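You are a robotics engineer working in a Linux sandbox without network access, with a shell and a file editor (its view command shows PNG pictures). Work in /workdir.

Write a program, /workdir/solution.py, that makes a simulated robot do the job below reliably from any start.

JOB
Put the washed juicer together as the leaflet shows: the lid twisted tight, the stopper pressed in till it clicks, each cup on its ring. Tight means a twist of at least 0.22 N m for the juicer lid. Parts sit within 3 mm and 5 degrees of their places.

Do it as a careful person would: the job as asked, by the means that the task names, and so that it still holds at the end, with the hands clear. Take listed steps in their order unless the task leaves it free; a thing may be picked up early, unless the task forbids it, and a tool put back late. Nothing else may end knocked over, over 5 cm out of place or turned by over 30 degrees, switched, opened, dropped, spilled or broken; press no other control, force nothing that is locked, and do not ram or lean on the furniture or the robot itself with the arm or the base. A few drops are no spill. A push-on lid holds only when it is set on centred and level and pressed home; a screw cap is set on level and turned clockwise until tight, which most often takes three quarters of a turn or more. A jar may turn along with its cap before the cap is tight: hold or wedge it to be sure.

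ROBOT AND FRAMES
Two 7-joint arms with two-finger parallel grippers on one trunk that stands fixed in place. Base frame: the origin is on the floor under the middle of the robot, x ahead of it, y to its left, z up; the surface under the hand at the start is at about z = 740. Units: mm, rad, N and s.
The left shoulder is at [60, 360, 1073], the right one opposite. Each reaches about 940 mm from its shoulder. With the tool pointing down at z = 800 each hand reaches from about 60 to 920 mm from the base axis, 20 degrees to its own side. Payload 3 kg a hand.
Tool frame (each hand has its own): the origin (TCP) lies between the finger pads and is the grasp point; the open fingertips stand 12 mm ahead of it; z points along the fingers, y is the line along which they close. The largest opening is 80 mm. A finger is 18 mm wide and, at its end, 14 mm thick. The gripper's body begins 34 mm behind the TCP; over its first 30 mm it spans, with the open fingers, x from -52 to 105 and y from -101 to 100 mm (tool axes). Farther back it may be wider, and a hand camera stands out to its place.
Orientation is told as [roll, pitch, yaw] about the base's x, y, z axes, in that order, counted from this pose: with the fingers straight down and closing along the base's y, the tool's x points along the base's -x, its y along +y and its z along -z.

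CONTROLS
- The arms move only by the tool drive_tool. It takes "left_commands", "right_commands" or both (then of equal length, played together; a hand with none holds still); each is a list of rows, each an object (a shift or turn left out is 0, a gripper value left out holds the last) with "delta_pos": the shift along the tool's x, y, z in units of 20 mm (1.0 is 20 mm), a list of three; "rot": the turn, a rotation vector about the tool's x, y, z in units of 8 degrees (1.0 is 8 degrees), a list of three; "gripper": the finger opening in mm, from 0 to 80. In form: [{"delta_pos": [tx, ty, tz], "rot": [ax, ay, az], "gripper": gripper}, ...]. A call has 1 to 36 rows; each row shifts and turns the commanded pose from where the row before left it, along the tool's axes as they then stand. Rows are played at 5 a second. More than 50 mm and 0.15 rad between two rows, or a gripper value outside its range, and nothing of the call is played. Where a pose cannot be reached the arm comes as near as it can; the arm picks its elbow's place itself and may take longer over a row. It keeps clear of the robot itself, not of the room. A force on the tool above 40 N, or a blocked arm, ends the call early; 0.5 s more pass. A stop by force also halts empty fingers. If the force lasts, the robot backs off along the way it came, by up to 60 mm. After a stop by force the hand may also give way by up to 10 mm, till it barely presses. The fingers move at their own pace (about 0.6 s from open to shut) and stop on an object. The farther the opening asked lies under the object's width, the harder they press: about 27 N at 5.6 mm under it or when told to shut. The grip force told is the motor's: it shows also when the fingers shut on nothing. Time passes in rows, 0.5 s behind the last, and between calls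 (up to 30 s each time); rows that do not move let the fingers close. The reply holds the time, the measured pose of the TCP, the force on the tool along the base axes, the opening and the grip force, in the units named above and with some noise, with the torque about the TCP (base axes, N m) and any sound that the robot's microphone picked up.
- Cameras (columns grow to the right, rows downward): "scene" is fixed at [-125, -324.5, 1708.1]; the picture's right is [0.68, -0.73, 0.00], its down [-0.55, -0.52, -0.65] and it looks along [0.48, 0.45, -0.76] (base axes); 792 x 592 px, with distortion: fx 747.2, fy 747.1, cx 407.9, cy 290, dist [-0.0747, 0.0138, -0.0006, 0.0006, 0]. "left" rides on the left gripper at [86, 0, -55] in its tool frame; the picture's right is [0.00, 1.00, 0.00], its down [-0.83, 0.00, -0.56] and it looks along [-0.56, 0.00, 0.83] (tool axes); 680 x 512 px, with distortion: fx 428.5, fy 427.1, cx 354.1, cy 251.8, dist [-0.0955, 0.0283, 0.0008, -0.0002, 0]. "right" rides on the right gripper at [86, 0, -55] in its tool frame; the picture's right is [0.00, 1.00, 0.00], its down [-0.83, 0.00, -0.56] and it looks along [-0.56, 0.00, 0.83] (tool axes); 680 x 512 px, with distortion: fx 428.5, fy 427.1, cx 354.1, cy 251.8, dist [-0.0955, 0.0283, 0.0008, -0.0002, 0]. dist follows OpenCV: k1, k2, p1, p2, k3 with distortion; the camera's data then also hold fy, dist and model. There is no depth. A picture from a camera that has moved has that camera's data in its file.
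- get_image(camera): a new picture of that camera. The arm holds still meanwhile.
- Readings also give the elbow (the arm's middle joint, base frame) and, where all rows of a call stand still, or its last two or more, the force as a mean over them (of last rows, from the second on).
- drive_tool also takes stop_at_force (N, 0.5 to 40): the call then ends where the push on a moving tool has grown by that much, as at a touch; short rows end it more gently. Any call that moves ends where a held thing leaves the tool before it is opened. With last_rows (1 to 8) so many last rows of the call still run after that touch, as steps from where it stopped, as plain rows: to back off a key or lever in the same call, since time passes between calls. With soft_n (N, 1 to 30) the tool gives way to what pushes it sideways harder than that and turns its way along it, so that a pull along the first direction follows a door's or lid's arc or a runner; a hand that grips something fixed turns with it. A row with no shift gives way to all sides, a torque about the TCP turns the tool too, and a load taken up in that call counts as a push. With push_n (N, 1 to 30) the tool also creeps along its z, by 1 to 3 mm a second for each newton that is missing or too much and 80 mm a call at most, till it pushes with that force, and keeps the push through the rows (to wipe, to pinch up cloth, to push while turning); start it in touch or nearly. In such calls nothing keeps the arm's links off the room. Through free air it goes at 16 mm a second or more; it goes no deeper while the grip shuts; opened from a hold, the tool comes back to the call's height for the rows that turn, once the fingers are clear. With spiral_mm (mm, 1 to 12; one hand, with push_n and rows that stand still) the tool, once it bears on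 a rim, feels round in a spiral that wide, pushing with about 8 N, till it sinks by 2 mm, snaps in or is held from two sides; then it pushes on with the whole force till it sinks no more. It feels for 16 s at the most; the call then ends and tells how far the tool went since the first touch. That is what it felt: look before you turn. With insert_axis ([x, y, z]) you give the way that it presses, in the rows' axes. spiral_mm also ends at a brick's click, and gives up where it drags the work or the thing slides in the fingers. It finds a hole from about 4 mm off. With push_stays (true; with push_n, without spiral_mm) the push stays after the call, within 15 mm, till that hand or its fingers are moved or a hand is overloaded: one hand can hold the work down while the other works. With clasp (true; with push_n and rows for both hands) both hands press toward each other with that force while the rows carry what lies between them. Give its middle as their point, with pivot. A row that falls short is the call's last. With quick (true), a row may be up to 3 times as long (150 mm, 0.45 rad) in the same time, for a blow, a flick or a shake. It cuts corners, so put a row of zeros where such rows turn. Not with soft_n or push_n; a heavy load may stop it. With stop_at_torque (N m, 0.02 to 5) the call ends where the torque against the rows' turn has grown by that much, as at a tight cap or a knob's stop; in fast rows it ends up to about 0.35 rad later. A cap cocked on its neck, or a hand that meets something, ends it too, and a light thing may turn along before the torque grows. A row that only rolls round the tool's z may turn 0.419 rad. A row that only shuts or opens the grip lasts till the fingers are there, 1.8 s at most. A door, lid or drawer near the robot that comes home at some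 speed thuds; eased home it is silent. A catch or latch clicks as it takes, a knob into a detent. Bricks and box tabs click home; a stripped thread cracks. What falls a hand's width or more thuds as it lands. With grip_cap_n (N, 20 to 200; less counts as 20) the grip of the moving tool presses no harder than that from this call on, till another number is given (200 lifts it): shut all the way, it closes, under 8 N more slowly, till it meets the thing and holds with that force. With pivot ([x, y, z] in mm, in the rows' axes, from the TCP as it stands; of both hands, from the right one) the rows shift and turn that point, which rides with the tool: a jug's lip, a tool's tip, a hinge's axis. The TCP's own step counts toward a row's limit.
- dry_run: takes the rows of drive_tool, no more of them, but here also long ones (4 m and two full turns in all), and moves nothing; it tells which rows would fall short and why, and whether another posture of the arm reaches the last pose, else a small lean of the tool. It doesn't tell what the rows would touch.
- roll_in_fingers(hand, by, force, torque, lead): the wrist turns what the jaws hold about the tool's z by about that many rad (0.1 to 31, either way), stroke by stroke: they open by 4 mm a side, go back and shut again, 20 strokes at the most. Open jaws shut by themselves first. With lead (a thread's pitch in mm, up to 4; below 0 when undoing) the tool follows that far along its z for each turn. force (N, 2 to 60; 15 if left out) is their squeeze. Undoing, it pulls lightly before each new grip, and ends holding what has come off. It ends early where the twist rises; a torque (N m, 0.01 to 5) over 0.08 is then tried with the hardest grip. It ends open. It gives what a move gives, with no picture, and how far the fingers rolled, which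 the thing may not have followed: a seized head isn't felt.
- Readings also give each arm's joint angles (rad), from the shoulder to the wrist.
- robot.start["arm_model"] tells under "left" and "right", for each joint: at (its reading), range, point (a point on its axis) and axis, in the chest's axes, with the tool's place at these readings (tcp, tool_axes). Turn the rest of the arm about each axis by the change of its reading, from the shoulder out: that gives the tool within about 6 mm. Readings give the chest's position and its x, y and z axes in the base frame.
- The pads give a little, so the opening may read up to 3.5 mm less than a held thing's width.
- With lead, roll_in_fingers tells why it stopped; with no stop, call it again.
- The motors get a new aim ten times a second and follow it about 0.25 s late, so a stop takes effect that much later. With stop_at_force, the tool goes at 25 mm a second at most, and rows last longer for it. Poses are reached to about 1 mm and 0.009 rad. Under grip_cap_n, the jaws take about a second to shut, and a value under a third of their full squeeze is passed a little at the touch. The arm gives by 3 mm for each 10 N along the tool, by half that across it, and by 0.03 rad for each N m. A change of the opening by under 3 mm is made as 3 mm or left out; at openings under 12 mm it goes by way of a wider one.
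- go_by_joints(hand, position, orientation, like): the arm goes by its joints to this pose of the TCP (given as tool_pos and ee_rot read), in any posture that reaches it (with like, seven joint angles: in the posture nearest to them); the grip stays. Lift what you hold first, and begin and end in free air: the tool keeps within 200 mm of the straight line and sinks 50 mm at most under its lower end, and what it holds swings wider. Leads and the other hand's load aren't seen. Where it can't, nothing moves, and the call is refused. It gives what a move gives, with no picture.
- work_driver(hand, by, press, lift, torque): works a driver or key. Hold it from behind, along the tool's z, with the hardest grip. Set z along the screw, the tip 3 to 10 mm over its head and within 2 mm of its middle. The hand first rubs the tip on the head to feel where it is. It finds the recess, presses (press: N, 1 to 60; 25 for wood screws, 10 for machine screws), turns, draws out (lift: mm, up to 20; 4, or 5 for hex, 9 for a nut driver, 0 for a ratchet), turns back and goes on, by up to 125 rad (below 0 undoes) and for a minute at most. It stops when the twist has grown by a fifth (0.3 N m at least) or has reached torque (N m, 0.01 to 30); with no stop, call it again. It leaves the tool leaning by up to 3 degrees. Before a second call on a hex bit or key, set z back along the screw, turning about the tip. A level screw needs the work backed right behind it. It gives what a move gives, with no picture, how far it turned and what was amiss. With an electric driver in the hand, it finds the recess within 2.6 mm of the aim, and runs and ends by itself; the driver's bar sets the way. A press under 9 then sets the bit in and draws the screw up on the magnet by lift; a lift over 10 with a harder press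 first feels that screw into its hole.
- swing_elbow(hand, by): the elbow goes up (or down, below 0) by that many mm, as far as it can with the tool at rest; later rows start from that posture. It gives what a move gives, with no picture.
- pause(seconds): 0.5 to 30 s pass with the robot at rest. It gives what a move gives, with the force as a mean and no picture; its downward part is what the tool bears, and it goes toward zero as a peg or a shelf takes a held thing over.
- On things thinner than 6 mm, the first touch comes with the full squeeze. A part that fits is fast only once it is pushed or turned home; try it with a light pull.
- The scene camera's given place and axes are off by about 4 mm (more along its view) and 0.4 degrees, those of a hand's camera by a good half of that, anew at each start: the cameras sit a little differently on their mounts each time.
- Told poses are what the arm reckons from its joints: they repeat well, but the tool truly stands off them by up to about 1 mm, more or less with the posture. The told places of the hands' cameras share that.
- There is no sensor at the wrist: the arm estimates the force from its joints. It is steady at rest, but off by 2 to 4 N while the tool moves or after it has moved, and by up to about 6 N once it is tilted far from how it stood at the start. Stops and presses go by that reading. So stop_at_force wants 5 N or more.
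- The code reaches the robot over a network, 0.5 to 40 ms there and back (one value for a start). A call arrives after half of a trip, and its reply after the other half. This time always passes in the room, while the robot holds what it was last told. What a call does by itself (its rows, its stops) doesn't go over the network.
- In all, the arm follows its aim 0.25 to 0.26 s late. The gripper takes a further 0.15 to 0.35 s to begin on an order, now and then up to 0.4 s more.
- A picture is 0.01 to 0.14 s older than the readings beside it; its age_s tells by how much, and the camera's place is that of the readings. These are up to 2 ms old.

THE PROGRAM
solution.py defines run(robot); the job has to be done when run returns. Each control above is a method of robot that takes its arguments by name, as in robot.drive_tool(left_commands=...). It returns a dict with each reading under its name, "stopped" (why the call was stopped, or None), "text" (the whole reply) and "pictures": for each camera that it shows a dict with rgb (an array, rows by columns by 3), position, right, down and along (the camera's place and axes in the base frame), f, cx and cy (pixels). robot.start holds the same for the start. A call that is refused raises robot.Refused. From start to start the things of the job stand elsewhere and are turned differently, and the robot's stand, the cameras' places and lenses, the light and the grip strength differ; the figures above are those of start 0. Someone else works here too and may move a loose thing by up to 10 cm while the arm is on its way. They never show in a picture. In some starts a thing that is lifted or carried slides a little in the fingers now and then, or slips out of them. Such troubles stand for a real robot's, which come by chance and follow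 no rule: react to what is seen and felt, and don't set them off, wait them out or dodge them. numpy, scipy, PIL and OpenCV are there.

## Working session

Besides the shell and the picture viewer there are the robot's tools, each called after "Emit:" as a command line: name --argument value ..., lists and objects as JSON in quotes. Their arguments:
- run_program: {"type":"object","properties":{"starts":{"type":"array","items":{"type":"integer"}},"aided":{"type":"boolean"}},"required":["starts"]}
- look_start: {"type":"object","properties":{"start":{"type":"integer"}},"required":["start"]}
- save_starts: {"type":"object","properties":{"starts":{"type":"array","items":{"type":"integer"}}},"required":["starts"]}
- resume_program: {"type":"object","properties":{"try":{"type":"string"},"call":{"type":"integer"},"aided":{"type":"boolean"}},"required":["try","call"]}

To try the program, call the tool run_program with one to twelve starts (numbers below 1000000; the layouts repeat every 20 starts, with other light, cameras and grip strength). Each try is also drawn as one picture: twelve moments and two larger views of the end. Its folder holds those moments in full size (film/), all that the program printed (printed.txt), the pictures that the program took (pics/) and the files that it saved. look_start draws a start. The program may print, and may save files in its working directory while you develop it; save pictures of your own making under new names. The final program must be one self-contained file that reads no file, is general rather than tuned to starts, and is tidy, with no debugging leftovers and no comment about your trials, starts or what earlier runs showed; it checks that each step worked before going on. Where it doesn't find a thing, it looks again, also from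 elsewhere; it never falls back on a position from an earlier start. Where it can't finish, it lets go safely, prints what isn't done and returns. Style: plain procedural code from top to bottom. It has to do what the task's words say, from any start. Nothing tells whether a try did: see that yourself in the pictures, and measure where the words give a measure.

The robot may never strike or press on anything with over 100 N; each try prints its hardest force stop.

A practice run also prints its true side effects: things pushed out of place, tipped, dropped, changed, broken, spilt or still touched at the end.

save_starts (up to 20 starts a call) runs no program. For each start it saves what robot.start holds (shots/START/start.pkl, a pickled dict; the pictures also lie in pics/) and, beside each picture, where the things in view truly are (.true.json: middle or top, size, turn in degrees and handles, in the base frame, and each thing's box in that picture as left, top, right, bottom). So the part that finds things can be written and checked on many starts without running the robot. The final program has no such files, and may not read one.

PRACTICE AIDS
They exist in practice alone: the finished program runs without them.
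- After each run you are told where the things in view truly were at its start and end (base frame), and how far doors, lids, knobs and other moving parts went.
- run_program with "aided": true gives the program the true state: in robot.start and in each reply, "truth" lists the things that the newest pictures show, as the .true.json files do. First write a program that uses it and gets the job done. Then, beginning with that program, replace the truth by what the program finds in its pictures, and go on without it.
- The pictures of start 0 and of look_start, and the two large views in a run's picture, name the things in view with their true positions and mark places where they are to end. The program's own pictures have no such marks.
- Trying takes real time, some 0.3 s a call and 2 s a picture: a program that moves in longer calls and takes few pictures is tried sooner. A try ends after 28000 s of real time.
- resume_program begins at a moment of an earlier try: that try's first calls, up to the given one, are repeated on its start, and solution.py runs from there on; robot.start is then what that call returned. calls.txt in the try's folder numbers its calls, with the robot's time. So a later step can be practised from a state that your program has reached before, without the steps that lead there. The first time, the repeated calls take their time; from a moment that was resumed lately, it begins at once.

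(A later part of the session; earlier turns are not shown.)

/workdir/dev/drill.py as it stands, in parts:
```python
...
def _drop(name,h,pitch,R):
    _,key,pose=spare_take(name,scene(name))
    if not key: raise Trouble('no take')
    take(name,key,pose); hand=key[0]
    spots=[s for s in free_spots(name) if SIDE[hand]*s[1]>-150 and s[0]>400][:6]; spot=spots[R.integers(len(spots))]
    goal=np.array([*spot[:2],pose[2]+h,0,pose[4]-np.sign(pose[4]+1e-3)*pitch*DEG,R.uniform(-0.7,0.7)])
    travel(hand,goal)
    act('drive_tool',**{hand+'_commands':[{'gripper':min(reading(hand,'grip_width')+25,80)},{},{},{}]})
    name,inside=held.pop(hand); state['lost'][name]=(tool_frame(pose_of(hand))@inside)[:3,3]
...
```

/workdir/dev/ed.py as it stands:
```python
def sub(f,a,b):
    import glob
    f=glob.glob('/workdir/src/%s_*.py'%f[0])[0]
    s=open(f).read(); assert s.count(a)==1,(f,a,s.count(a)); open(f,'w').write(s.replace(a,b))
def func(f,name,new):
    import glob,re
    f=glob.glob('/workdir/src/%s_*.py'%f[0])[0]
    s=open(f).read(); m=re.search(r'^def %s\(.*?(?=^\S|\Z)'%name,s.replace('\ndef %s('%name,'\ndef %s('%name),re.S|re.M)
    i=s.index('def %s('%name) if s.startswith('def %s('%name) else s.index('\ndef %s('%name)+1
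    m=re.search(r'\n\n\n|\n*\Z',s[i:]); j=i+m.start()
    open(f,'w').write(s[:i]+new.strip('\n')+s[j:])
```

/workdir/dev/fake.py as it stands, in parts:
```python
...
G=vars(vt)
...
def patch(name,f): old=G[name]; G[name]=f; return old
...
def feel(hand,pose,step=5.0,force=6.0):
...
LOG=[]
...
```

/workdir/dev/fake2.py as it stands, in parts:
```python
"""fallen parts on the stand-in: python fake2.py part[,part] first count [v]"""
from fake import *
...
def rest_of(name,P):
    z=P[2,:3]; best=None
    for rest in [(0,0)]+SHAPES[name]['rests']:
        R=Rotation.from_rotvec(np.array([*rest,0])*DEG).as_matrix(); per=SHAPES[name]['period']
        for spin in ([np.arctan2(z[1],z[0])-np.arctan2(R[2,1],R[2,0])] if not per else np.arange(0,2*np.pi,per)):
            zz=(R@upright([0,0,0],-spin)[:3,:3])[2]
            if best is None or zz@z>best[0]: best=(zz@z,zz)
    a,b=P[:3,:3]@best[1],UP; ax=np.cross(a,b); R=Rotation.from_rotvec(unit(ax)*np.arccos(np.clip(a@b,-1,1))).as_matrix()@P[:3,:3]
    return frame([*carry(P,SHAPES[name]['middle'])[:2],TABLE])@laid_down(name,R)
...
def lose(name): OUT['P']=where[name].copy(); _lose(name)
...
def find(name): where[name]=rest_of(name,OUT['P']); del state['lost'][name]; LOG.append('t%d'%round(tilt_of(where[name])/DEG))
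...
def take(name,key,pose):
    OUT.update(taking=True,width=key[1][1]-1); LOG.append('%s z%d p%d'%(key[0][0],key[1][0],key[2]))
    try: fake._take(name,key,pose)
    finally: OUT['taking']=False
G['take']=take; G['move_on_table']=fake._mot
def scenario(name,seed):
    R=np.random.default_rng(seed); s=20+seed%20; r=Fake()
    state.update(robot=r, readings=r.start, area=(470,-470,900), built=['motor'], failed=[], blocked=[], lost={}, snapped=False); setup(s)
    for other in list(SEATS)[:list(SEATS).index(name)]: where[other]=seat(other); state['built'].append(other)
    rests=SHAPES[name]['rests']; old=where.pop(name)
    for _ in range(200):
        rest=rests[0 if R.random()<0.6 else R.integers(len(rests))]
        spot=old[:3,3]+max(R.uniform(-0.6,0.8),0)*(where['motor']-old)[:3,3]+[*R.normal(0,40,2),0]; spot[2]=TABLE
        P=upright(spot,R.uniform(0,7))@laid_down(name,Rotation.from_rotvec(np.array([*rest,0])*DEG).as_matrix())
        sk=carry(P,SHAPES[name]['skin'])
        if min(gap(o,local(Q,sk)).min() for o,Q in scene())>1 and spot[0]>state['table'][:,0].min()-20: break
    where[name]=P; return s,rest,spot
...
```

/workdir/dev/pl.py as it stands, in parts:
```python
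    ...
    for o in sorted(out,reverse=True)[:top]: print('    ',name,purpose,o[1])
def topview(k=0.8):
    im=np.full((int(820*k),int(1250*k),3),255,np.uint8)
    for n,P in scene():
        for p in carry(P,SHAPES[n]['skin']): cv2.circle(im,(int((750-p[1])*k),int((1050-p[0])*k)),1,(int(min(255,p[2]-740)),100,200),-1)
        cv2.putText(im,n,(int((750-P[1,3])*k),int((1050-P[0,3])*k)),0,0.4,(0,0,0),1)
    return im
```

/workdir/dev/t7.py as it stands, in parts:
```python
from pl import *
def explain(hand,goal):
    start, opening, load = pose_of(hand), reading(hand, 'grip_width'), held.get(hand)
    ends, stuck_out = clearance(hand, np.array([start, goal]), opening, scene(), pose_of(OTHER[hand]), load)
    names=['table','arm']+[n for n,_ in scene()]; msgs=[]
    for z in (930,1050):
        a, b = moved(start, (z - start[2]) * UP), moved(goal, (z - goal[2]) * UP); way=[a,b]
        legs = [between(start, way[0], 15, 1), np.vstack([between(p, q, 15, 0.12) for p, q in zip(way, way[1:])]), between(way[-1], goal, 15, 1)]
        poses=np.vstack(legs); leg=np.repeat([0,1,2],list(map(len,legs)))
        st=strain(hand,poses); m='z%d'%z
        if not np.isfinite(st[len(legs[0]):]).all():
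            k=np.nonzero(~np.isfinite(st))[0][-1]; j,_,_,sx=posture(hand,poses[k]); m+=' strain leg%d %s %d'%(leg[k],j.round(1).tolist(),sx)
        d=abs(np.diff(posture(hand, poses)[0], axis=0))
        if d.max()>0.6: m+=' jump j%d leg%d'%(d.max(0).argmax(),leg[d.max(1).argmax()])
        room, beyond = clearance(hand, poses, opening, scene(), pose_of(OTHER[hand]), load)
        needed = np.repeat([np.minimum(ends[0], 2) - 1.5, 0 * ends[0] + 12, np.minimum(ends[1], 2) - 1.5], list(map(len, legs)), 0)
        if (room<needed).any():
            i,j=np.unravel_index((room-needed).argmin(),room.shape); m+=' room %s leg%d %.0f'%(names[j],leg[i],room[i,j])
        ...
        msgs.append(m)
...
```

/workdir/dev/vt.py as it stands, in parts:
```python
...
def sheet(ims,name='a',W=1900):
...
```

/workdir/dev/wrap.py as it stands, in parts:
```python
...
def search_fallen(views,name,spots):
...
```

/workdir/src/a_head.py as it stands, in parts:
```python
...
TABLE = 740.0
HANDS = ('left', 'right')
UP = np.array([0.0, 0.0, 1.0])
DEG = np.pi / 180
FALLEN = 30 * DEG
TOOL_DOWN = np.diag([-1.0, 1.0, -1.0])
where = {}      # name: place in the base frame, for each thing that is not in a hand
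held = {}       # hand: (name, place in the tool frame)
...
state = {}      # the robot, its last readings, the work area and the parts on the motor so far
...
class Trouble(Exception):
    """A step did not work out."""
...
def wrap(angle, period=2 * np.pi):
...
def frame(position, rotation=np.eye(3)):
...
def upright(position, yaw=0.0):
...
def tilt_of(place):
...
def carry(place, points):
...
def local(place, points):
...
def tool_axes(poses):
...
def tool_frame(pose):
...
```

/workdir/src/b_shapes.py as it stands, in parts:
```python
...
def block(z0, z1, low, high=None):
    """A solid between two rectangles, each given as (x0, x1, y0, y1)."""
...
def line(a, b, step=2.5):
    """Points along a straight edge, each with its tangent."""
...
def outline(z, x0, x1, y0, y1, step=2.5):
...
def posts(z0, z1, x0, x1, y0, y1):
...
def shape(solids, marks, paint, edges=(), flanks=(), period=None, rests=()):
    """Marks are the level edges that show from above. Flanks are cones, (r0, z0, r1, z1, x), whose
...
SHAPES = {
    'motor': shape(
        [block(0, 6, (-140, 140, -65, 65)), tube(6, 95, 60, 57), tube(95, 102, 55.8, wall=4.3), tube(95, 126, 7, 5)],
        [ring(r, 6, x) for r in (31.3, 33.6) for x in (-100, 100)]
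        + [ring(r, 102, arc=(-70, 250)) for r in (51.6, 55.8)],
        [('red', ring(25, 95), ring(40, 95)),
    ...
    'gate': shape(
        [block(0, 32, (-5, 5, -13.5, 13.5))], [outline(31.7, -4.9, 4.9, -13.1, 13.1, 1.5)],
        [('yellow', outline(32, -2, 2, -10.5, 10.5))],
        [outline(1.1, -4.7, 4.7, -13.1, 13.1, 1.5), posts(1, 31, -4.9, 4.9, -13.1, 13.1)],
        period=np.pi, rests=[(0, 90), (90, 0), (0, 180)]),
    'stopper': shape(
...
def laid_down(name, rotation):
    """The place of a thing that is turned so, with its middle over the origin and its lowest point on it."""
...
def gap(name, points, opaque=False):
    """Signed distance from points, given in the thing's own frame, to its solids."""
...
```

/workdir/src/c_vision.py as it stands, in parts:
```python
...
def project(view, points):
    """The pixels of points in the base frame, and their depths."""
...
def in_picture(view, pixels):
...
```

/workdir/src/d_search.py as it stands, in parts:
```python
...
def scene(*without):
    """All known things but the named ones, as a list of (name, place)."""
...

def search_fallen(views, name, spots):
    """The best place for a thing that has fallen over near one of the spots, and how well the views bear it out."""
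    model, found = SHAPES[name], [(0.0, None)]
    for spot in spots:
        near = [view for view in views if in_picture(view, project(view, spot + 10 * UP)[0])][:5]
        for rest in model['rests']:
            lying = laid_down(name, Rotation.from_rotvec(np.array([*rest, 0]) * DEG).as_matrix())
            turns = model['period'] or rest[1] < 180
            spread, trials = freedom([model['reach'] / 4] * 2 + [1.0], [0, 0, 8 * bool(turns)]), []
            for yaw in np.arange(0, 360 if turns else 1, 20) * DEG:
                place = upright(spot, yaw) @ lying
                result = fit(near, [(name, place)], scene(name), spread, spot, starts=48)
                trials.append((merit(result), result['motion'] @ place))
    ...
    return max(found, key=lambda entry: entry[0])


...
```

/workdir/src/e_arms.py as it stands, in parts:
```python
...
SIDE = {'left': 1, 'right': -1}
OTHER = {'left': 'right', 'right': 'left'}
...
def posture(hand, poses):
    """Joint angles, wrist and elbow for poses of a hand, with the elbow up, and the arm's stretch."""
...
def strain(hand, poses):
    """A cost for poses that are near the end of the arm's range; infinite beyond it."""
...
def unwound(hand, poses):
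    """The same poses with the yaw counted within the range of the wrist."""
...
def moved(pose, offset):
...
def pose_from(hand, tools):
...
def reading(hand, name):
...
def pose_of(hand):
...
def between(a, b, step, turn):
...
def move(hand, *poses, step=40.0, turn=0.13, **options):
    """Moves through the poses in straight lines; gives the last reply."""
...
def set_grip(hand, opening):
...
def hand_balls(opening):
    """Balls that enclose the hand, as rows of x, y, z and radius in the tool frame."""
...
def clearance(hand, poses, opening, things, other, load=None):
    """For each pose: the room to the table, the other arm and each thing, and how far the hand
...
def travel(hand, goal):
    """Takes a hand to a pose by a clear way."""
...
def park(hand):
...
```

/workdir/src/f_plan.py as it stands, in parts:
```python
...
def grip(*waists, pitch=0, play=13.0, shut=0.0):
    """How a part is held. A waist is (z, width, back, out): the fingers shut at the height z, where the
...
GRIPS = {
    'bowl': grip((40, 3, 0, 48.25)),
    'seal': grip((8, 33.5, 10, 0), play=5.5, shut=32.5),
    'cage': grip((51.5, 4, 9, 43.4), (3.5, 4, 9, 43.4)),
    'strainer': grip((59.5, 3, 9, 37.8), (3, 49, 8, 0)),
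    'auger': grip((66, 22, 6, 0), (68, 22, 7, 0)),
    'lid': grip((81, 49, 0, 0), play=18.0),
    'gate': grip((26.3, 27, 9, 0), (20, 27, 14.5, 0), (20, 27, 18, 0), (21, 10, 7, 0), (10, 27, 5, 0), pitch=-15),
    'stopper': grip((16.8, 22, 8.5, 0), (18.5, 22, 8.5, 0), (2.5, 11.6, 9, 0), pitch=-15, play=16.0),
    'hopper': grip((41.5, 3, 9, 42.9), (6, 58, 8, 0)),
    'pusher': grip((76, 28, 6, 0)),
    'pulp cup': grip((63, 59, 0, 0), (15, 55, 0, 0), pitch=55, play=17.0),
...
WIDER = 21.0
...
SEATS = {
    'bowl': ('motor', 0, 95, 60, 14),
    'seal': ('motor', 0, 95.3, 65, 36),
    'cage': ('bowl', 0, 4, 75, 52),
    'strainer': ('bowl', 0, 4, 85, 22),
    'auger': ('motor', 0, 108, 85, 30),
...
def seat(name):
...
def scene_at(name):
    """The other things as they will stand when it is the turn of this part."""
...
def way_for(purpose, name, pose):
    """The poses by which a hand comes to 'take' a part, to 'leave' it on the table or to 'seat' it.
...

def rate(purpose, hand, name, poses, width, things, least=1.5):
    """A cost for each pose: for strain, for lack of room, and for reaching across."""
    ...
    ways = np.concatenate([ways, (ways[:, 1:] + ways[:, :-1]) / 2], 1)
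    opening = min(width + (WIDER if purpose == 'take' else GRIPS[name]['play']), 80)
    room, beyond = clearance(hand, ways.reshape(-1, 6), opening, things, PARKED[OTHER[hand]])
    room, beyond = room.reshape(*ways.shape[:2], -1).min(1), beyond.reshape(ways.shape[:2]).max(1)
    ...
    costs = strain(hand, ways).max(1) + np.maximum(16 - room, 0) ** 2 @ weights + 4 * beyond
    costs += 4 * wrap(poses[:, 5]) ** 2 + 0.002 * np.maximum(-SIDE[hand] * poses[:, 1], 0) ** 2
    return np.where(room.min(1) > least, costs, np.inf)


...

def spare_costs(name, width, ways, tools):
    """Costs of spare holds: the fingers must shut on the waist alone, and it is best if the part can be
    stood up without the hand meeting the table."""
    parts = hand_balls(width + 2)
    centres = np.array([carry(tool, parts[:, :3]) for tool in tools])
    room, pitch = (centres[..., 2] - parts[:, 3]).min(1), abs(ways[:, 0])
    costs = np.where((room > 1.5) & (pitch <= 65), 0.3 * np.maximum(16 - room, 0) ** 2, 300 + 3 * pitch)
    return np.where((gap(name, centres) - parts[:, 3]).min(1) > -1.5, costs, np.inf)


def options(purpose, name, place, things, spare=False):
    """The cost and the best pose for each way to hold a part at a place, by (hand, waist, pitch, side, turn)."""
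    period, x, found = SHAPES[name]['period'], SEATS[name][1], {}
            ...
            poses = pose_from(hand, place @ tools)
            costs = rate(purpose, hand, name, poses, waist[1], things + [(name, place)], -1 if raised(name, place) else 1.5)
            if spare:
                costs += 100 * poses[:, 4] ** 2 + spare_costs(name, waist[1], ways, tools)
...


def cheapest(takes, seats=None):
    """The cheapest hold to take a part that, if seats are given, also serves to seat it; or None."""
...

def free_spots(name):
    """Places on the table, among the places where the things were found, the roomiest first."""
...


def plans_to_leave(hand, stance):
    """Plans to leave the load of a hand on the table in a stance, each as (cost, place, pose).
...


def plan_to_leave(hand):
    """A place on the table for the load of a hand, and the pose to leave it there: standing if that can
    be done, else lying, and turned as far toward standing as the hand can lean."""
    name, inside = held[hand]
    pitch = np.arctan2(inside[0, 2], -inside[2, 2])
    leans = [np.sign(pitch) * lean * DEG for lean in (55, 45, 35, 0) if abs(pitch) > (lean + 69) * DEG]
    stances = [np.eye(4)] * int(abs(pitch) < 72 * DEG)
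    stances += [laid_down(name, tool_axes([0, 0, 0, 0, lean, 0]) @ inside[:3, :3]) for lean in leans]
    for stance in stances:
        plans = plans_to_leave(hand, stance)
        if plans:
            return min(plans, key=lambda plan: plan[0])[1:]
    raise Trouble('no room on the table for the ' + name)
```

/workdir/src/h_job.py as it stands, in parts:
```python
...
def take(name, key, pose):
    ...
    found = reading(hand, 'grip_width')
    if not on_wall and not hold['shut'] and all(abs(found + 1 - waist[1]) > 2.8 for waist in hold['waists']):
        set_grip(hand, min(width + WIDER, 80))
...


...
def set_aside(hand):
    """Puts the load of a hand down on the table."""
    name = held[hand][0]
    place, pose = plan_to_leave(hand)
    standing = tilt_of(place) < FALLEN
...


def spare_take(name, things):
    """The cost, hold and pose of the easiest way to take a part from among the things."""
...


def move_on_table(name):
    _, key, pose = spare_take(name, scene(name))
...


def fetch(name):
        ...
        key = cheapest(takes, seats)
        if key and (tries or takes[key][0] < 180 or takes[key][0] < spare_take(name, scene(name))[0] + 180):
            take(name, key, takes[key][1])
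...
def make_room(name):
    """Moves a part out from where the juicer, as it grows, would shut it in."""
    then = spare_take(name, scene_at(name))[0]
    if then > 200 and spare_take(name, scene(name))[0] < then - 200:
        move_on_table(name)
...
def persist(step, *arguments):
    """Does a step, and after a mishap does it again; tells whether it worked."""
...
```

```bash
cd /workdir/dev && export OMP_NUM_THREADS=1 OPENBLAS_NUM_THREADS=1; cat > _e.py <<'EOF'
from ed import *
sub('b',"""        [block(0, 32, (-5, 5, -13.5, 13.5))], [outline(31.7, -4.9, 4.9, -13.1, 13.1, 1.5)],
        [('yellow', outline(32, -2, 2, -10.5, 10.5))],
        [outline(1.1, -4.7, 4.7, -13.1, 13.1, 1.5), posts(1, 31, -4.9, 4.9, -13.1, 13.1)],
        period=np.pi, rests=[(0, 90), (90, 0), (0, 180)]),""",
"""        [block(0, 2.2, (-3.5, 3.5, -13.3, 13.3), (-5, 5, -13.3, 13.3)), block(2.2, 32, (-5, 5, -13.3, 13.3))],
        [outline(31.8, -4.95, 4.95, -13.1, 13.1, 1.5)], [('yellow', outline(32, -2, 2, -10.5, 10.5))],
        [outline(0.1, -3.55, 3.55, -13.1, 13.1, 1.5), posts(2, 31, -4.95, 4.95, -13.1, 13.1),
         *[line((x, -13.1, 2.2), (x, 13.1, 2.2), 1) for x in (-4.95, 4.95)]],
        period=np.pi, rests=[(0, 90), (90, 0)]),""")
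sub('d','''def search_fallen(views, name, spots):
    """The best place for a thing that has fallen over near one of the spots, and how well the views bear it out."""
    model, found = SHAPES[name], [(0.0, None)]
    for spot in spots:
        near = [view for view in views if in_picture(view, project(view, spot + 10 * UP)[0])][:5]
        for rest in model['rests']:
            lying = laid_down(name, Rotation.from_rotvec(np.array([*rest, 0]) * DEG).as_matrix())
            turns = model['period'] or rest[1] < 180
''','''def search_fallen(views, name, spots):
    """The best place for a thing that has fallen near one of the spots, on to the table or on to the
    plate of the motor, and how well the views bear it out."""
    model, found = SHAPES[name], [(0.0, None)]
    for spot in spots:
        on_plate = gap('motor', local(where['motor'], spot + 3 * UP)) < 0
        spot = spot + 6 * UP * on_plate
        near = [view for view in views if in_picture(view, project(view, spot + 10 * UP)[0])][:5]
        for rest in model['rests'] + [(0, 0)] * int(on_plate):
            lying = laid_down(name, Rotation.from_rotvec(np.array([*rest, 0]) * DEG).as_matrix())
            turns = model['period'] or rest[1] % 180
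''')
sub('f',"""    'auger': grip((66, 22, 6, 0), (68, 22, 7, 0)),""","""    'auger': grip((66, 22, 6, 0), (68, 22, 7, 0), (39, 55, 0, 0)),""")
sub('f',"""grip((26.3, 27, 9, 0), (20, 27, 14.5, 0), (20, 27, 18, 0), (21, 10, 7, 0), (10, 27, 5, 0), pitch=-15),""","""grip((26.3, 27, 9, 0), (21, 27, 5, 0), (21, 10, 7, 0), (10, 27, 5, 0), pitch=-15),""")
sub('f',"""    'pusher': grip((76, 28, 6, 0)),""","""    'pusher': grip((76, 28, 6, 0), (24, 38, 0, 0)),""")
func('f','raised','''
def foot_of(name, place):
    return carry(place, SHAPES[name]['skin'])[:, 2].min()


def raised(name, place):
    """Whether a part at a place is on the juicer."""
    return foot_of(name, place) > TABLE + (4 if 'cup' in name else 9)
''')
sub('f','''def rate(purpose, hand, name, poses, width, things, least=1.5):''','''def rate(purpose, hand, name, poses, opening, things, least=1.5):''')
sub('f','''    opening = min(width + (WIDER if purpose == 'take' else GRIPS[name]['play']), 80)
    room, beyond = clearance(hand, ways.reshape(-1, 6), opening, things,''','''    room, beyond = clearance(hand, ways.reshape(-1, 6), min(opening, 80), things,''')
func('f','holds','''
def lowest(tools, opening):
    """How far down the hand reaches from each of its places."""
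    parts = hand_balls(opening)
    return (tools[:, 2, :3] @ parts[:, :3].T - parts[:, 3]).min(1) + tools[:, 2, 3]


def holds(name, place, waist, spare):
    """The ways to hold a part by a waist with the hand above it, as rows of (pitch, side, turn), and the
    tool's places in the part's own frame. Spare holds serve only to move a part on the table."""
    (z, width, back, out), tilt = waist, tilt_of(place)
    pitches = [GRIPS[name]['pitch']] if not spare else range(-170, 171, 5) if tilt > FALLEN else range(-40, 31, 10)
    turns = range(0, 360, 180 if name == 'gate' and not spare else 15)
    ways = np.array([(pitch, side, turn) for pitch in pitches for side in ((1, -1) if out else [0]) for turn in turns])
    level = wrap(np.arctan2(place[2, 1], place[2, 0]), 15 * DEG) * (FALLEN < tilt < np.pi - FALLEN)
    tools = np.tile(np.eye(4), (len(ways), 1, 1))
    tools[:, :3, :3] = Rotation.from_euler('yz', ways[:, ::2] * DEG + [0, level]).as_matrix() @ TOOL_DOWN
    tools[:, :3, 3] = z * UP + out * ways[:, 1:2] * tools[:, :3, 1] - back * tools[:, :3, 2]
    _, slope, lean = (place @ tools)[:, 2, :3].T
    fitting = (-lean > np.cos(62 * DEG)) & (abs(slope) < np.sin((17 if spare else 25) * DEG))
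    ways, tools, lean = ways[fitting], tools[fitting], lean[fitting]
    if tilt > FALLEN:
        too_low = max(foot_of(name, place), TABLE) + 2 - lowest(place @ tools, width + WIDER)
        tools[:, :3, 3] += (np.maximum(too_low, 0) / lean)[:, None] * tools[:, :3, 2]
    return ways, tools
''')
func('f','spare_costs','''
def spare_costs(name, width, ways, tools):
    """Costs of spare holds: the pads must shut on the waist alone and cover enough of it, and it is
    best if the part can be stood up without the hand meeting the table."""
    parts = hand_balls(width + 2)
    pads = np.array([(x, max(width / 2 - 1.5, 0), z) for x in range(-8, 9, 2) for z in range(-9, 12, 2)])
    covered = (gap(name, np.array([carry(tool, pads) for tool in tools])) < 0).sum(1)
    free = (gap(name, np.array([carry(tool, parts[:, :3]) for tool in tools])) - parts[:, 3]).min(1) > -1.5
    room, pitch = lowest(tools, width), abs(ways[:, 0])
    costs = np.where((room > 1.5) & (pitch <= 80), 0.3 * np.maximum(16 - room, 0) ** 2 + 8 * np.maximum(pitch - 55, 0), 1000 + 3 * pitch)
    return np.where(free & (covered > 5), costs + 600 / (covered + 1), np.inf)
''')
sub('f','''            costs = rate(purpose, hand, name, poses, waist[1], things + [(name, place)], -1 if raised(name, place) else 1.5)
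''','''            opening = waist[1] + (WIDER if purpose == 'take' else GRIPS[name]['play'])
            costs = rate(purpose, hand, name, poses, opening, things + [(name, place)], -1 if raised(name, place) else 1.5)
''')
sub('f','''def free_spots(name):''','''def spare_take(name, place, things):
    """The cost, hold and pose of the easiest way to take a part from among the things."""
    takes = options('take', name, place, things, spare=True)
    key = cheapest(takes)
    return (takes[key][0], key, takes[key][1]) if key else (np.inf, None, None)


def free_spots(name):''')
func('f','plans_to_leave','''
def plans_to_leave(hand, stance, rest):
    """Plans to let the load of a hand go in a stance, from which it comes to rest on the table, each as
    (cost, place, pose). From there it has to be able to go on: to its seat, or to be stood up."""
    name, inside = held[hand]
    later, plans, standing = scene_at(name), [], tilt_of(rest) < FALLEN
    seats = options('seat', name, seat(name), later)
    for spot in free_spots(name)[:160:2]:
        turned = np.array([upright(spot, yaw) for yaw in np.arange(0, 360, 15) * DEG])
        poses = pose_from(hand, turned @ stance @ np.linalg.inv(inside))
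        costs = rate('leave', hand, name, poses, reading(hand, 'grip_width') + GRIPS[name]['play'], scene(), 0.5)
        for k in np.argsort(costs)[:np.isfinite(costs).sum():24 if standing and not SHAPES[name]['period'] else 3]:
            if standing:
                takes = options('take', name, turned[k], later)
                key = cheapest(takes, seats)
                then = takes[key][0] + seats[key][0] if key else np.inf
            else:
                then = spare_take(name, turned[k] @ rest, later)[0]
            plans += [(costs[k] + then, turned[k] @ stance, poses[k])] if then < np.inf else []
        if len(plans) > 15:
            break
    return plans
''')
func('f','plan_to_leave','''
def plan_to_leave(hand):
    """A place on the table for the load of a hand, and the pose to leave it there: standing if that can
    be done, else lying, or tipped so far that it will come to lie."""
    name, inside = held[hand]
    pitch = np.arctan2(inside[0, 2], -inside[2, 2])
    plans = plans_to_leave(hand, np.eye(4), np.eye(4)) if abs(pitch) < 83 * DEG else []
    for tilt in {max(map(abs, rest)) for rest in SHAPES[name]['rests']} - {180} if not plans else ():
        ideal = pitch - np.sign(pitch) * tilt * DEG
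        for lean in {np.clip(ideal, -limit, limit) for limit in (35 * DEG, 55 * DEG)}:
            if abs(lean - ideal) < 36 * DEG:
                turns = [tool_axes([0, 0, 0, 0, angle, 0]) @ inside[:3, :3] for angle in (lean, ideal)]
                plans += plans_to_leave(hand, *[laid_down(name, turn) for turn in turns])
    if not plans:
        raise Trouble('no room on the table for the ' + name)
    return min(plans, key=lambda plan: plan[0])[1:]


def plan_to_shove(name):
    """The hand, and the poses at the two ends of a push that brings a part out into the open."""
    skin, foot, plans = carry(where[name], SHAPES[name]['skin']), max(foot_of(name, where[name]), TABLE), []
    middle = carry(where[name], SHAPES[name]['middle'])
    turns = np.array([[0, 0, 0, 0, pitch, yaw] for pitch in (-35, -15, 0, 25, 55) for yaw in range(0, 360, 30)]) * DEG
    tools = np.array([tool_frame(turn) for turn in turns])
    for way in map(heading, np.arange(0, 360, 20) * DEG):
        room = [min(gap(other, local(place, skin + far * way + 2 * UP)).min() for other, place in scene(name)) for far in (15, 40, 65)]
        if min(room) < 0 or cv2.pointPolygonTest(state['table'], (middle + 65 * way)[:2].tolist(), False) < 0:
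            continue
        turns[:, :2] = (middle - (((middle - skin) @ way).max() + 22) * way - 12 * tools[:, :3, 2])[:, :2]
        turns[:, 2] = foot + 2.5 - lowest(tools, 8)
        for hand in HANDS:
            first, last = unwound(hand, turns), unwound(hand, moved(turns, 75 * way))
            costs = rate('take', hand, name, first, 8, scene()) + rate('take', hand, name, last, 8, scene(name)) - 4 * min(room[-1], 60)
            costs[abs(first - last)[:, 5] > 1] = np.inf
            plans.append((costs.min(), hand, first[costs.argmin()], last[costs.argmin()]))
    cost, *plan = min(plans, key=lambda plan: plan[0], default=[np.inf])
    if cost == np.inf:
        raise Trouble('no hand can get at the ' + name)
    return plan
''')
# job
s=open('../src/h_job.py').read(); i=s.index('def spare_take'); j=s.index('def move_on_table'); open('../src/h_job.py','w').write(s[:i]+s[j:])
func('h','move_on_table','''
def shove(name):
    hand, first, last = plan_to_shove(name)
    park(OTHER[hand])
    set_grip(hand, 8)
    travel(hand, way_for('take', name, first)[0])
    if feel(hand, first) < 4.5:
        move(hand, last, step=5, stop_at_force=12)
    move(hand, way_for('take', name, pose_of(hand))[0], step=15)
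    lose(name)
    find(name)


def move_on_table(name):
    """Moves a part to a better place. If no hand can take it, moves a part that is in the way, or pushes it."""
    _, key, pose = spare_take(name, where[name], scene(name))
    if key:
        take(name, key, pose)
        return set_aside(key[0])
    for other, place in sorted(scene(name, *state['built']), key=lambda thing: np.linalg.norm((thing[1] - where[name])[:2, 3]))[:3]:
        if other in SEATS and spare_take(name, where[name], scene(name, other))[1] and spare_take(other, place, scene(other))[1]:
            return move_on_table(other)
    shove(name)
''')
sub('h',"spare_take(name, scene(name))[0] + 180","spare_take(name, where[name], scene(name))[0] + 150")
sub('h',"then = spare_take(name, scene_at(name))[0]","then = spare_take(name, where[name], scene_at(name))[0]")
sub('h',"if then > 200 and spare_take(name, scene(name))[0] < then - 200:","if then > 230 and spare_take(name, where[name], scene(name))[0] < then - 200:")
sub('h',"abs(found + 1 - waist[1]) > 2.8 for","abs(found + 1 - waist[1]) > max(2.8, 0.09 * waist[1]) for")
EOF
python _e.py; sed -i 's/spare_take(name,scene(name))/spare_take(name,where[name],scene(name))/' drill.py
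python - <<'EOF'
s=open('fake2.py').read()
s=s.replace("def scenario","""_ps=patch('plan_to_shove',None)
def ps(name):
    h,a,b=_ps(name); LOG.append('SHOVE %s p%d'%(h[0],a[4]/DEG)); where[name]=frame((b-a)[:3]*0.85)@where[name]; return h,a,b
G['plan_to_shove']=ps
def scenario""").replace("for rest in [(0,0)]+SHAPES[name]['rests']:","for rest in [(0,0)]+SHAPES[name]['rests']+[(0,180)]*(name=='gate'):").replace("rests=SHAPES[name]['rests'];","rests=SHAPES[name]['rests']+[(0,180)]*(name=='gate');").replace("LOG.append('%s z%d p%d'%(key[0][0],","LOG.append('%s %s z%d p%d'%(name[:3],key[0][0],")
open('fake2.py','w').write(s)
EOF
(timeout 550 python fake2.py auger,gate,pusher,strainer 0 10 > /tmp/f1.txt 2>&1 & timeout 550 python fake2.py "stopper,hopper,pulp cup,cage,lid" 0 10 > /tmp/f2.txt 2>&1; wait); cat /tmp/f1.txt /tmp/f2.txt | cut -c1-220
```

```text
  auger 7 (0, 120) [342.0, -233.0] aug r z68 p-65, [Trouble: no clear way for the right hand]
auger ok 9/10 takes 2.3 101s
  gate 1 (0, 180) [462.0, 272.0] gat l z10 p-170, [Trouble: no room on the table for the gate]
  gate 5 (0, 90) [730.0, 34.0] [Trouble: no hand can get at the gate]
  gate 6 (0, 90) [642.0, -50.0] [Trouble: no hand can get at the gate]
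  gate 8 (0, 90) [548.0, 102.0] gat r z10 p-105, t90, gat l z21 p55, [Trouble: no clear way for the left hand]
gate ok 6/10 takes 3.2 147s
pusher ok 10/10 takes 2.3 33s
strainer ok 10/10 takes 2.3 51s
  stopper 1 (0, 180) [368.0, -272.0] sto r z2 p-160, t90, sto r z2 p50, [Trouble: no clear way for the right hand], sto r z2 p50, sto r z2 p50, sto r z2 p50, sto r z2 p50, sto r z2 p50, sto r z2 p50, sto r z2 p50
  stopper 7 (0, 66) [605.0, 32.0] sto l z16 p90, t66, sto r z18 p50, [Trouble: no clear way for the right hand]
stopper ok 8/10 takes 2.5 155s
  hopper 0 (0, 180) [745.0, -296.0] hop r z6 p-140, [Trouble: no room on the table for the hopper]
hopper ok 9/10 takes 2.2 58s
  pulp cup 7 (0, 88) [388.0, -225.0] pul r z63 p55, [Trouble: no clear way for the right hand], pul r z63 p55, pul r z63 p-55
pulp cup ok 9/10 takes 2.0 47s
cage ok 10/10 takes 2.5 138s
  lid 2 (0, 113) [691.0, -154.0] lid r z81 p-65, [Trouble: no clear way for the right hand]
  lid 5 (0, 113) [631.0, -235.0] SHOVE r p25, t113, SHOVE r p-14, t113, SHOVE r p25, t113, SHOVE r p-14, t113, [Trouble: no hand can bring the lid to its seat], SHOVE r p25, t113, SHOVE r p-14, t113, SHOVE r p25, t113, S
lid ok 8/10 takes 3.4 104s
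```

```bash
cd /workdir/dev && export OMP_NUM_THREADS=1 OPENBLAS_NUM_THREADS=1; cat > t19.py <<'EOF'
from fake2 import *
import fake2
src=open('t7.py').read(); exec(src[src.index('def explain'):src.index('def go')])
_tr=patch('travel',None)
def tr(h,goal):
    try: _tr(h,goal)
    except Trouble:
        g=unwound(h,goal); print(explain(h,g).strip()); print('   joints',posture(h,pose_of(h))[0].round(2),posture(h,g)[0].round(2),'roll',(pose_of(h)[3]/DEG).round(),(g[3]/DEG).round()); raise SystemExit
G['travel']=tr
for name,seed in [a.split(':') for a in sys.argv[1:]]:
    LOG.clear(); scenario(name,int(seed))
    try: persist(put_on,name)
    except SystemExit: pass
    print(name,seed,LOG[:5])
EOF
python t19.py auger:7 gate:8 stopper:1 stopper:7 "pulp cup:7" lid:2
```

```text
NOWAY right [341, -195, 792, 54, 76]->[334, -120, 859, -65, 15] ['z930 strain leg2 [0.9, -0.3, -0.0, 3.0, -2.3, 0.8, -3.5] 216 jump j6 leg1', 'z1050 strain leg2 [0.9, -0.4, -0.0, 3.0, -2.3, 0.8, -3.5] 216 jump j6 leg2 beyond 76 leg1']
   joints [ 0.88  0.4   0.    2.5  -0.82  1.15  0.07] [ 0.97  0.    0.    2.97 -2.37  1.   -3.28] roll -22.0 0.0
auger 7 ['aug r z68 p-65']
NOWAY left [429, 223, 786, -35, -75]->[455, -3, 814, 55, -255] ['z930 strain leg1 [0.6, 0.1, 0.0, 2.3, 1.2, 0.1, -0.2] 449 jump j4 leg1', 'z1050 jump j6 leg1']
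   joints [ 0.29  0.27  0.    2.63  1.77  0.52 -2.73] [0.65 0.42 0.   2.36 2.24 0.69 0.35] roll -0.0 0.0
gate 8 ['gat r z10 p-105', 't90', 'gat l z21 p55']
NOWAY right [388, -85, 812, -35, 150]->[322, -68, 822, -38, -42] ['z930 strain leg2 [1.0, -0.1, -0.0, 2.8, -1.3, 0.7, -3.5] 299 jump j4 leg1', 'z1050 strain leg2 [1.0, -0.1, -0.0, 2.8, -1.3, 0.7, -3.5] 298 jump j6 leg2 beyond 46 leg1']
   joints [ 0.54  0.34  0.    2.38  0.71  0.88 -2.66] [ 1.    0.16  0.    2.68 -1.57  0.68 -3.2 ] roll 0.0 19.0
stopper 1 ['sto r z2 p-160', 't90', 'sto r z2 p50']
NOWAY right [350, -59, 791, -16, 240]->[346, -73, 809, 50, 270] ['z930 strain leg1 [0.8, -0.2, -0.0, 2.8, 0.6, 0.3, 2.0] 280 jump j6 leg1', 'z1050 strain leg1 [0.7, -0.6, -0.0, 2.8, 0.5, 0.6, 2.1] 294 jump j6 leg1 beyond 22 leg1']
   joints [ 0.82  0.33  0.    2.46 -0.11  0.63 -3.28] [0.61 0.23 0.   2.68 1.99 0.76 0.27] roll 0.0 -0.0
stopper 7 ['sto l z16 p90', 't66', 'sto r z18 p50']
NOWAY right [480, -360, 1260, 0, 0]->[339, -269, 832, -33, 42] ['z930 strain leg2 [0.5, -0.5, -0.0, 3.0, 1.3, 0.1, -2.2] 211 beyond 14 leg1', 'z1050 strain leg2 [0.5, -0.5, -0.0, 3.1, 1.3, 0.1, -2.1] 204 beyond 32 leg2']
   joints [ 0.   -0.42 -0.    2.02  0.    1.54  0.  ] [ 0.35 -0.09 -0.    2.94  2.45  0.32 -2.8 ] roll 0.0 0.0
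pulp cup 7 ['pul r z63 p55']
NOWAY right [688, -185, 798, 47, -106]->[741, -211, 866, -65, 45] ['z930 strain leg1 [0.2, 0.6, 0.0, 1.6, -0.2, 0.3, -3.6] 615 jump j6 leg1', 'z1050 jump j6 leg1']
   joints [0.08 0.83 0.   1.64 1.01 1.11 1.08] [ 0.13  0.62  0.    1.9   2.12  0.7  -2.56] roll -20.0 -0.0
lid 2 ['lid r z81 p-65']
```

```bash
cd /workdir/dev && export OMP_NUM_THREADS=1 OPENBLAS_NUM_THREADS=1; cat > _e.py <<'EOF'
from ed import *
func('e','routes','''
def smooth(hand, poses):
    """Whether the arm can follow each row of poses without a leap of its joints."""
    leaps = abs(np.diff(posture(hand, poses)[0], axis=-2)).max((-1, -2))
    return np.isfinite(strain(hand, poses[..., 1:, :])).all(-1) & (leaps < 0.6)


def routes(hand, goal):
    """Clear ways to a pose, each up or down, across, and up or down, the best first. A hand that leans
    may straighten on the way. Those that come near the other arm or stick out of the work area are
    left till last."""
    start = pose_of(hand)
    around = (reading(hand, 'grip_width'), scene(), pose_of(OTHER[hand]), held.get(hand))
    ends, stuck_out = clearance(hand, np.array([start, goal]), *around)
    hubs = [(start + goal)[:2] / 2, [480, 200 * SIDE[hand]], [0.5 * min(start[0], goal[0]) + 180, (start + goal)[1] / 2]]
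    choices, doubtful = [], []
    for z in [start[2], goal[2], *np.arange(min(start[2], goal[2], 980) + 20, 1200, 30)]:
        for lean in (1, 0) if abs(np.append(start[3:5], goal[3:5])).max() > 20 * DEG else [1]:
            a, b = [np.array([*pose[:2], z, *pose[3:5] * lean, pose[5]]) for pose in (start, goal)]
            bends = [[a, np.append(hub, a[2:]), np.append(hub, last[2:]), last]
                     for hub in hubs for last in (b, moved(b, max(goal[2] - z, 0) * UP))]
            for way in [[a, b]] + bends:
                length = sum(np.linalg.norm((q - p)[:3]) for p, q in zip([start, *way], [*way, goal]))
                choices.append((length + 0.2 * abs(z - 1020) + 40 * len(way) - 100 * lean, way))
    for _, way in sorted(choices, key=lambda choice: choice[0]):
        legs = [between(start, way[0], 15, 0.12), np.vstack([between(p, q, 15, 0.12) for p, q in zip(way, way[1:])]),
                between(way[-1], goal, 15, 0.12)]
        poses = np.vstack(legs)
        if not smooth(hand, poses[np.isfinite(strain(hand, poses)).argmax():]):
            continue
        room, beyond = clearance(hand, poses, *around)
        first, last = [np.minimum(end, 2) - 1.5 + np.minimum(25 * abs(leg - pose)[:, 3:].max(1, keepdims=True), 11)
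                       for end, leg, pose in zip(ends, legs[::2], (start, goal))]
        across = np.tile(np.append(110, np.full(room.shape[1] - 1, 12)), (len(legs[1]), 1))
        short = (np.vstack([first, across, last]) - room).max(0)
        doubt = max(short[1], beyond.max() - stuck_out.max() - 8)
        corners = [start, *way, goal]
        corners = [q for p, q in zip(corners, corners[1:]) if abs(q - p).max() > 1e-6] or [goal]
        if np.delete(short, 1).max() <= 0:
            if doubt <= 0:
                yield corners
            elif doubt < 60:
                doubtful.append((doubt, corners))
    yield from [corners for _, corners in sorted(doubtful, key=lambda entry: entry[0])]
''')
sub('f','''    costs += 4 * wrap(poses[:, 5]) ** 2 + 0.002 * np.maximum(-SIDE[hand] * poses[:, 1], 0) ** 2
''','''    costs += 4 * wrap(poses[:, 5]) ** 2 + 0.002 * np.maximum(-SIDE[hand] * poses[:, 1], 0) ** 2
    costs += 1500 * ~smooth(hand, np.linspace(ways[:, 1], moved(ways[:, 1], 160 * UP) * [1, 1, 1, 0, 0, 1], 12, axis=1))
''')
sub('f','1000 + 3 * pitch)','700 + 6 * pitch)')
sub('f',"""    for tilt in {max(map(abs, rest)) for rest in SHAPES[name]['rests']} - {180} if not plans else ():""","""    for tilt in {max(map(abs, rest)) for rest in SHAPES[name]['rests']} | {180} if not plans else ():""")
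sub('f',"abs(lean - ideal) < 36 * DEG","abs(lean - ideal) < 40 * DEG * (tilt < 180) + 1e-6")
EOF
python _e.py
(timeout 550 python fake2.py auger,gate,pusher,strainer 0 10 > /tmp/f1.txt 2>&1 & timeout 550 python fake2.py "stopper,hopper,pulp cup,lid" 0 10 > /tmp/f2.txt 2>&1; wait); cat /tmp/f1.txt /tmp/f2.txt | cut -c1-220
```

```text
auger ok 10/10 takes 2.3 100s
  gate 5 (0, 90) [730.0, 34.0] [Trouble: no hand can get at the gate]
  gate 6 (0, 90) [642.0, -50.0] [Trouble: no hand can get at the gate]
gate ok 8/10 takes 2.8 321s
pusher ok 10/10 takes 2.1 39s
strainer ok 10/10 takes 2.3 69s
stopper ok 10/10 takes 2.5 226s
hopper ok 10/10 takes 2.3 99s
pulp cup ok 10/10 takes 2.0 62s
  lid 5 (0, 113) [631.0, -235.0] SHOVE r p25, t113, SHOVE r p-14, t113, SHOVE r p25, t113, SHOVE r p-14, t113, [Trouble: no hand can bring the lid to its seat], SHOVE r p25, t113, SHOVE r p-14, t113, SHOVE r p25, t113, S
lid ok 9/10 takes 3.1 127s
```

```bash
cd /workdir/dev && export OMP_NUM_THREADS=1 OPENBLAS_NUM_THREADS=1; cat > t20.py <<'EOF'
from fake2 import *
src=open('pl.py').read(); exec(src[src.index('def topview'):])
ims=[]
for name,seed in [a.split(':') for a in sys.argv[1:]]:
    scenario(name,int(seed)); im=topview(0.7); k=0.7
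    cv2.polylines(im,[np.array([[(750-y)*k,(1050-x)*k] for x,y in state['table']],np.int32)],True,(0,200,0)); ims.append(im)
    print(local(where['motor'],carry(where[name],SHAPES[name]['middle'])).round())
sheet(ims)
EOF
python t20.py gate:5 gate:6; (timeout 550 python fake.py $(seq 20 29) > /tmp/f1.txt 2>&1 &  timeout 550 python fake.py $(seq 30 39) > /tmp/f2.txt 2>&1; wait); cat /tmp/f1.txt /tmp/f2.txt | sed 's/\[The juicer is put together.\]/OK/'
```

```text
[-56. 104.   5.]
[ 36. 114.   5.]
20 bow:l6 sea:l53 cag:l83 str:l26 aug:l74 lid:l22 RELAY( gat:l49 ->[527, -75]) gat:r20 sto:l104 hop:r6 pus:l18 pul:r35 jui:l39 OK l0/280 r0/270 rows 1378 10s
21 bow:l5 sea:l68 cag:l72 str:l32 aug:l73 lid:r6 RELAY( gat:l46 ->[352, -103]) gat:r28 sto:l139 hop:r26 pus:l24 pul:r35 jui:l38 OK l0/270 r0/280 rows 1478 11s
22 bow:l9 sea:l294 cag:l10 str:l12 aug:l24 lid:r6 RELAY( gat:r79 ->[666, -211]) gat:r15 sto:l73 hop:r12 pus:r13 pul:r41 jui:l43 OK l0/269 r4/280 rows 1463 9s
23 bow:l7 sea:r67 cag:l49 str:l30 aug:r45 lid:r46 gat:r20 sto:l29 hop:r9 pus:r18 pul:r38 jui:l38 OK l0/280 r0/270 rows 1343 6s
24 bow:l6 sea:l73 cag:l17 str:l24 aug:r44 lid:r6 RELAY( gat:l68 ->[368, -90]) gat:r34 sto:r23 hop:r7 pus:r32 pul:r35 jui:l48 OK l0/280 r0/270 rows 1485 8s
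25 bow:l5 sea:r79 cag:l9 str:l18 aug:l24 lid:r6 RELAY( [Trouble: no hand can get at the gate] RELAY( [Trouble: no hand can get at the gate] RELAY( [Trouble: no hand can get at the gate] RELAY( [Trouble: no hand can get at the gate] RELAY( [Trouble: no hand can get at the gate] RELAY( [Trouble: no hand can get at the gate] RELAY( [Trouble: no hand can get at the gate] RELAY( [Trouble: no hand can get at the gate] [Not done: gate, stopper, hopper, pusher, pulp cup, juice cup] l0/270 r0/270 rows 717 16s
26 RELAY( gat:r36 ->[440, 228]) bow:l9 sea:r154 cag:r22 str:l52 aug:r50 lid:r6 gat:r111 sto:l31 hop:r39 pus:r45 pul:r35 jui:l38 OK l0/270 r0/270 rows 1517 7s
27 bow:l9 sea:l65 cag:r50 str:l34 RELAY( aug:r108 ->[346, -116]) aug:l49 lid:r6 RELAY( gat:r65 ->[346, -66]) gat:r45 RELAY( sto:l319 ->[571, 284]) sto:l23 hop:r19 pus:r25 pul:r35 jui:l38 OK l0/280 r0/270 rows 1633 10s
28 bow:l10 sea:l79 cag:l12 str:l37 aug:l27 lid:r6 gat:r89 sto:l25 hop:r8 pus:l49 pul:r35 jui:l36 OK l0/270 r25/270 rows 1368 6s
29 bow:l31 sea:l47 cag:l9 str:l20 aug:l47 lid:r6 gat:r101 sto:l19 hop:r48 pus:l145 pul:r40 jui:l41 OK l0/280 r68/270 rows 1448 7s
30 RELAY( gat:r348 ->[436, 204]) bow:l9 sea:r78 cag:l77 str:l79 aug:l39 lid:r12 gat:r92 sto:l34 hop:l52 pus:r20 pul:r38 jui:l38 OK l0/270 r0/270 rows 1535 11s
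31 bow:l9 sea:r67 cag:l50 str:l55 aug:r71 lid:r6 RELAY( gat:l83 ->[420, 172]) gat:r65 sto:l42 hop:r9 pus:r15 pul:r35 jui:l38 OK l0/270 r0/270 rows 1461 9s
32 RELAY( bow:l1665 ->[792, 399]) bow:l8 sea:l53 cag:l10 str:l22 RELAY( aug:r38 ->[517, -26]) aug:l23 RELAY( lid:r15 ->[592, 149]) lid:l6 gat:r36 RELAY( sto:r38 ->[517, -26]) sto:l26 RELAY( hop:r28 ->[542, -51]) hop:l7 pus:l55 pul:r50 jui:l47 OK l0/270 r- rows 1829 19s
33 bow:l9 sea:r170 cag:l23 str:l64 aug:r35 lid:r9 gat:r80 RELAY( sto:r185 ->[355, 117]) sto:l44 hop:r25 pus:r7 pul:r37 jui:l35 OK l0/270 r0/270 rows 1519 8s
34 bow:l6 sea:l70 cag:l37 str:l25 aug:r38 lid:r6 RELAY( gat:l51 ->[444, 108]) gat:r37 sto:l25 hop:r7 pus:r37 pul:r37 jui:l80 OK l0/280 r0/270 rows 1468 7s
35 bow:l16 sea:r38 cag:l79 str:l33 aug:r73 lid:r12 RELAY( gat:r59 ->[466, -184]) gat:r27 sto:l40 hop:r15 pus:l12 pul:r35 jui:l43 OK l0/270 r0/270 rows 1521 7s
36 bow:l7 sea:r95 cag:l21 str:l7 aug:r40 lid:r6 gat:r35 sto:l60 hop:r22 pus:r19 pul:r36 jui:l35 OK l0/270 r0/270 rows 1393 6s
37 bow:l13 sea:l88 cag:l9 str:l18 aug:r47 lid:r6 RELAY( gat:r42 ->[437, -131]) gat:l49 sto:r106 hop:r50 pus:r7 pul:r36 RELAY( jui:l30 ->[437, -131]) jui:r38 OK l0/280 r0/270 rows 1549 9s
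38 bow:l10 sea:l46 cag:l40 str:r30 aug:r27 lid:r6 gat:r32 sto:l51 hop:r9 pus:r34 pul:r35 jui:l41 OK l0/269 r0/270 rows 1334 6s
39 bow:l14 sea:l91 cag:l29 str:l76 aug:r70 lid:r6 RELAY( gat:r98 ->[467, -183]) gat:r27 sto:l19 hop:r11 pus:l10 pul:r38 jui:l39 OK l0/270 r0/270 rows 1422 7s
```

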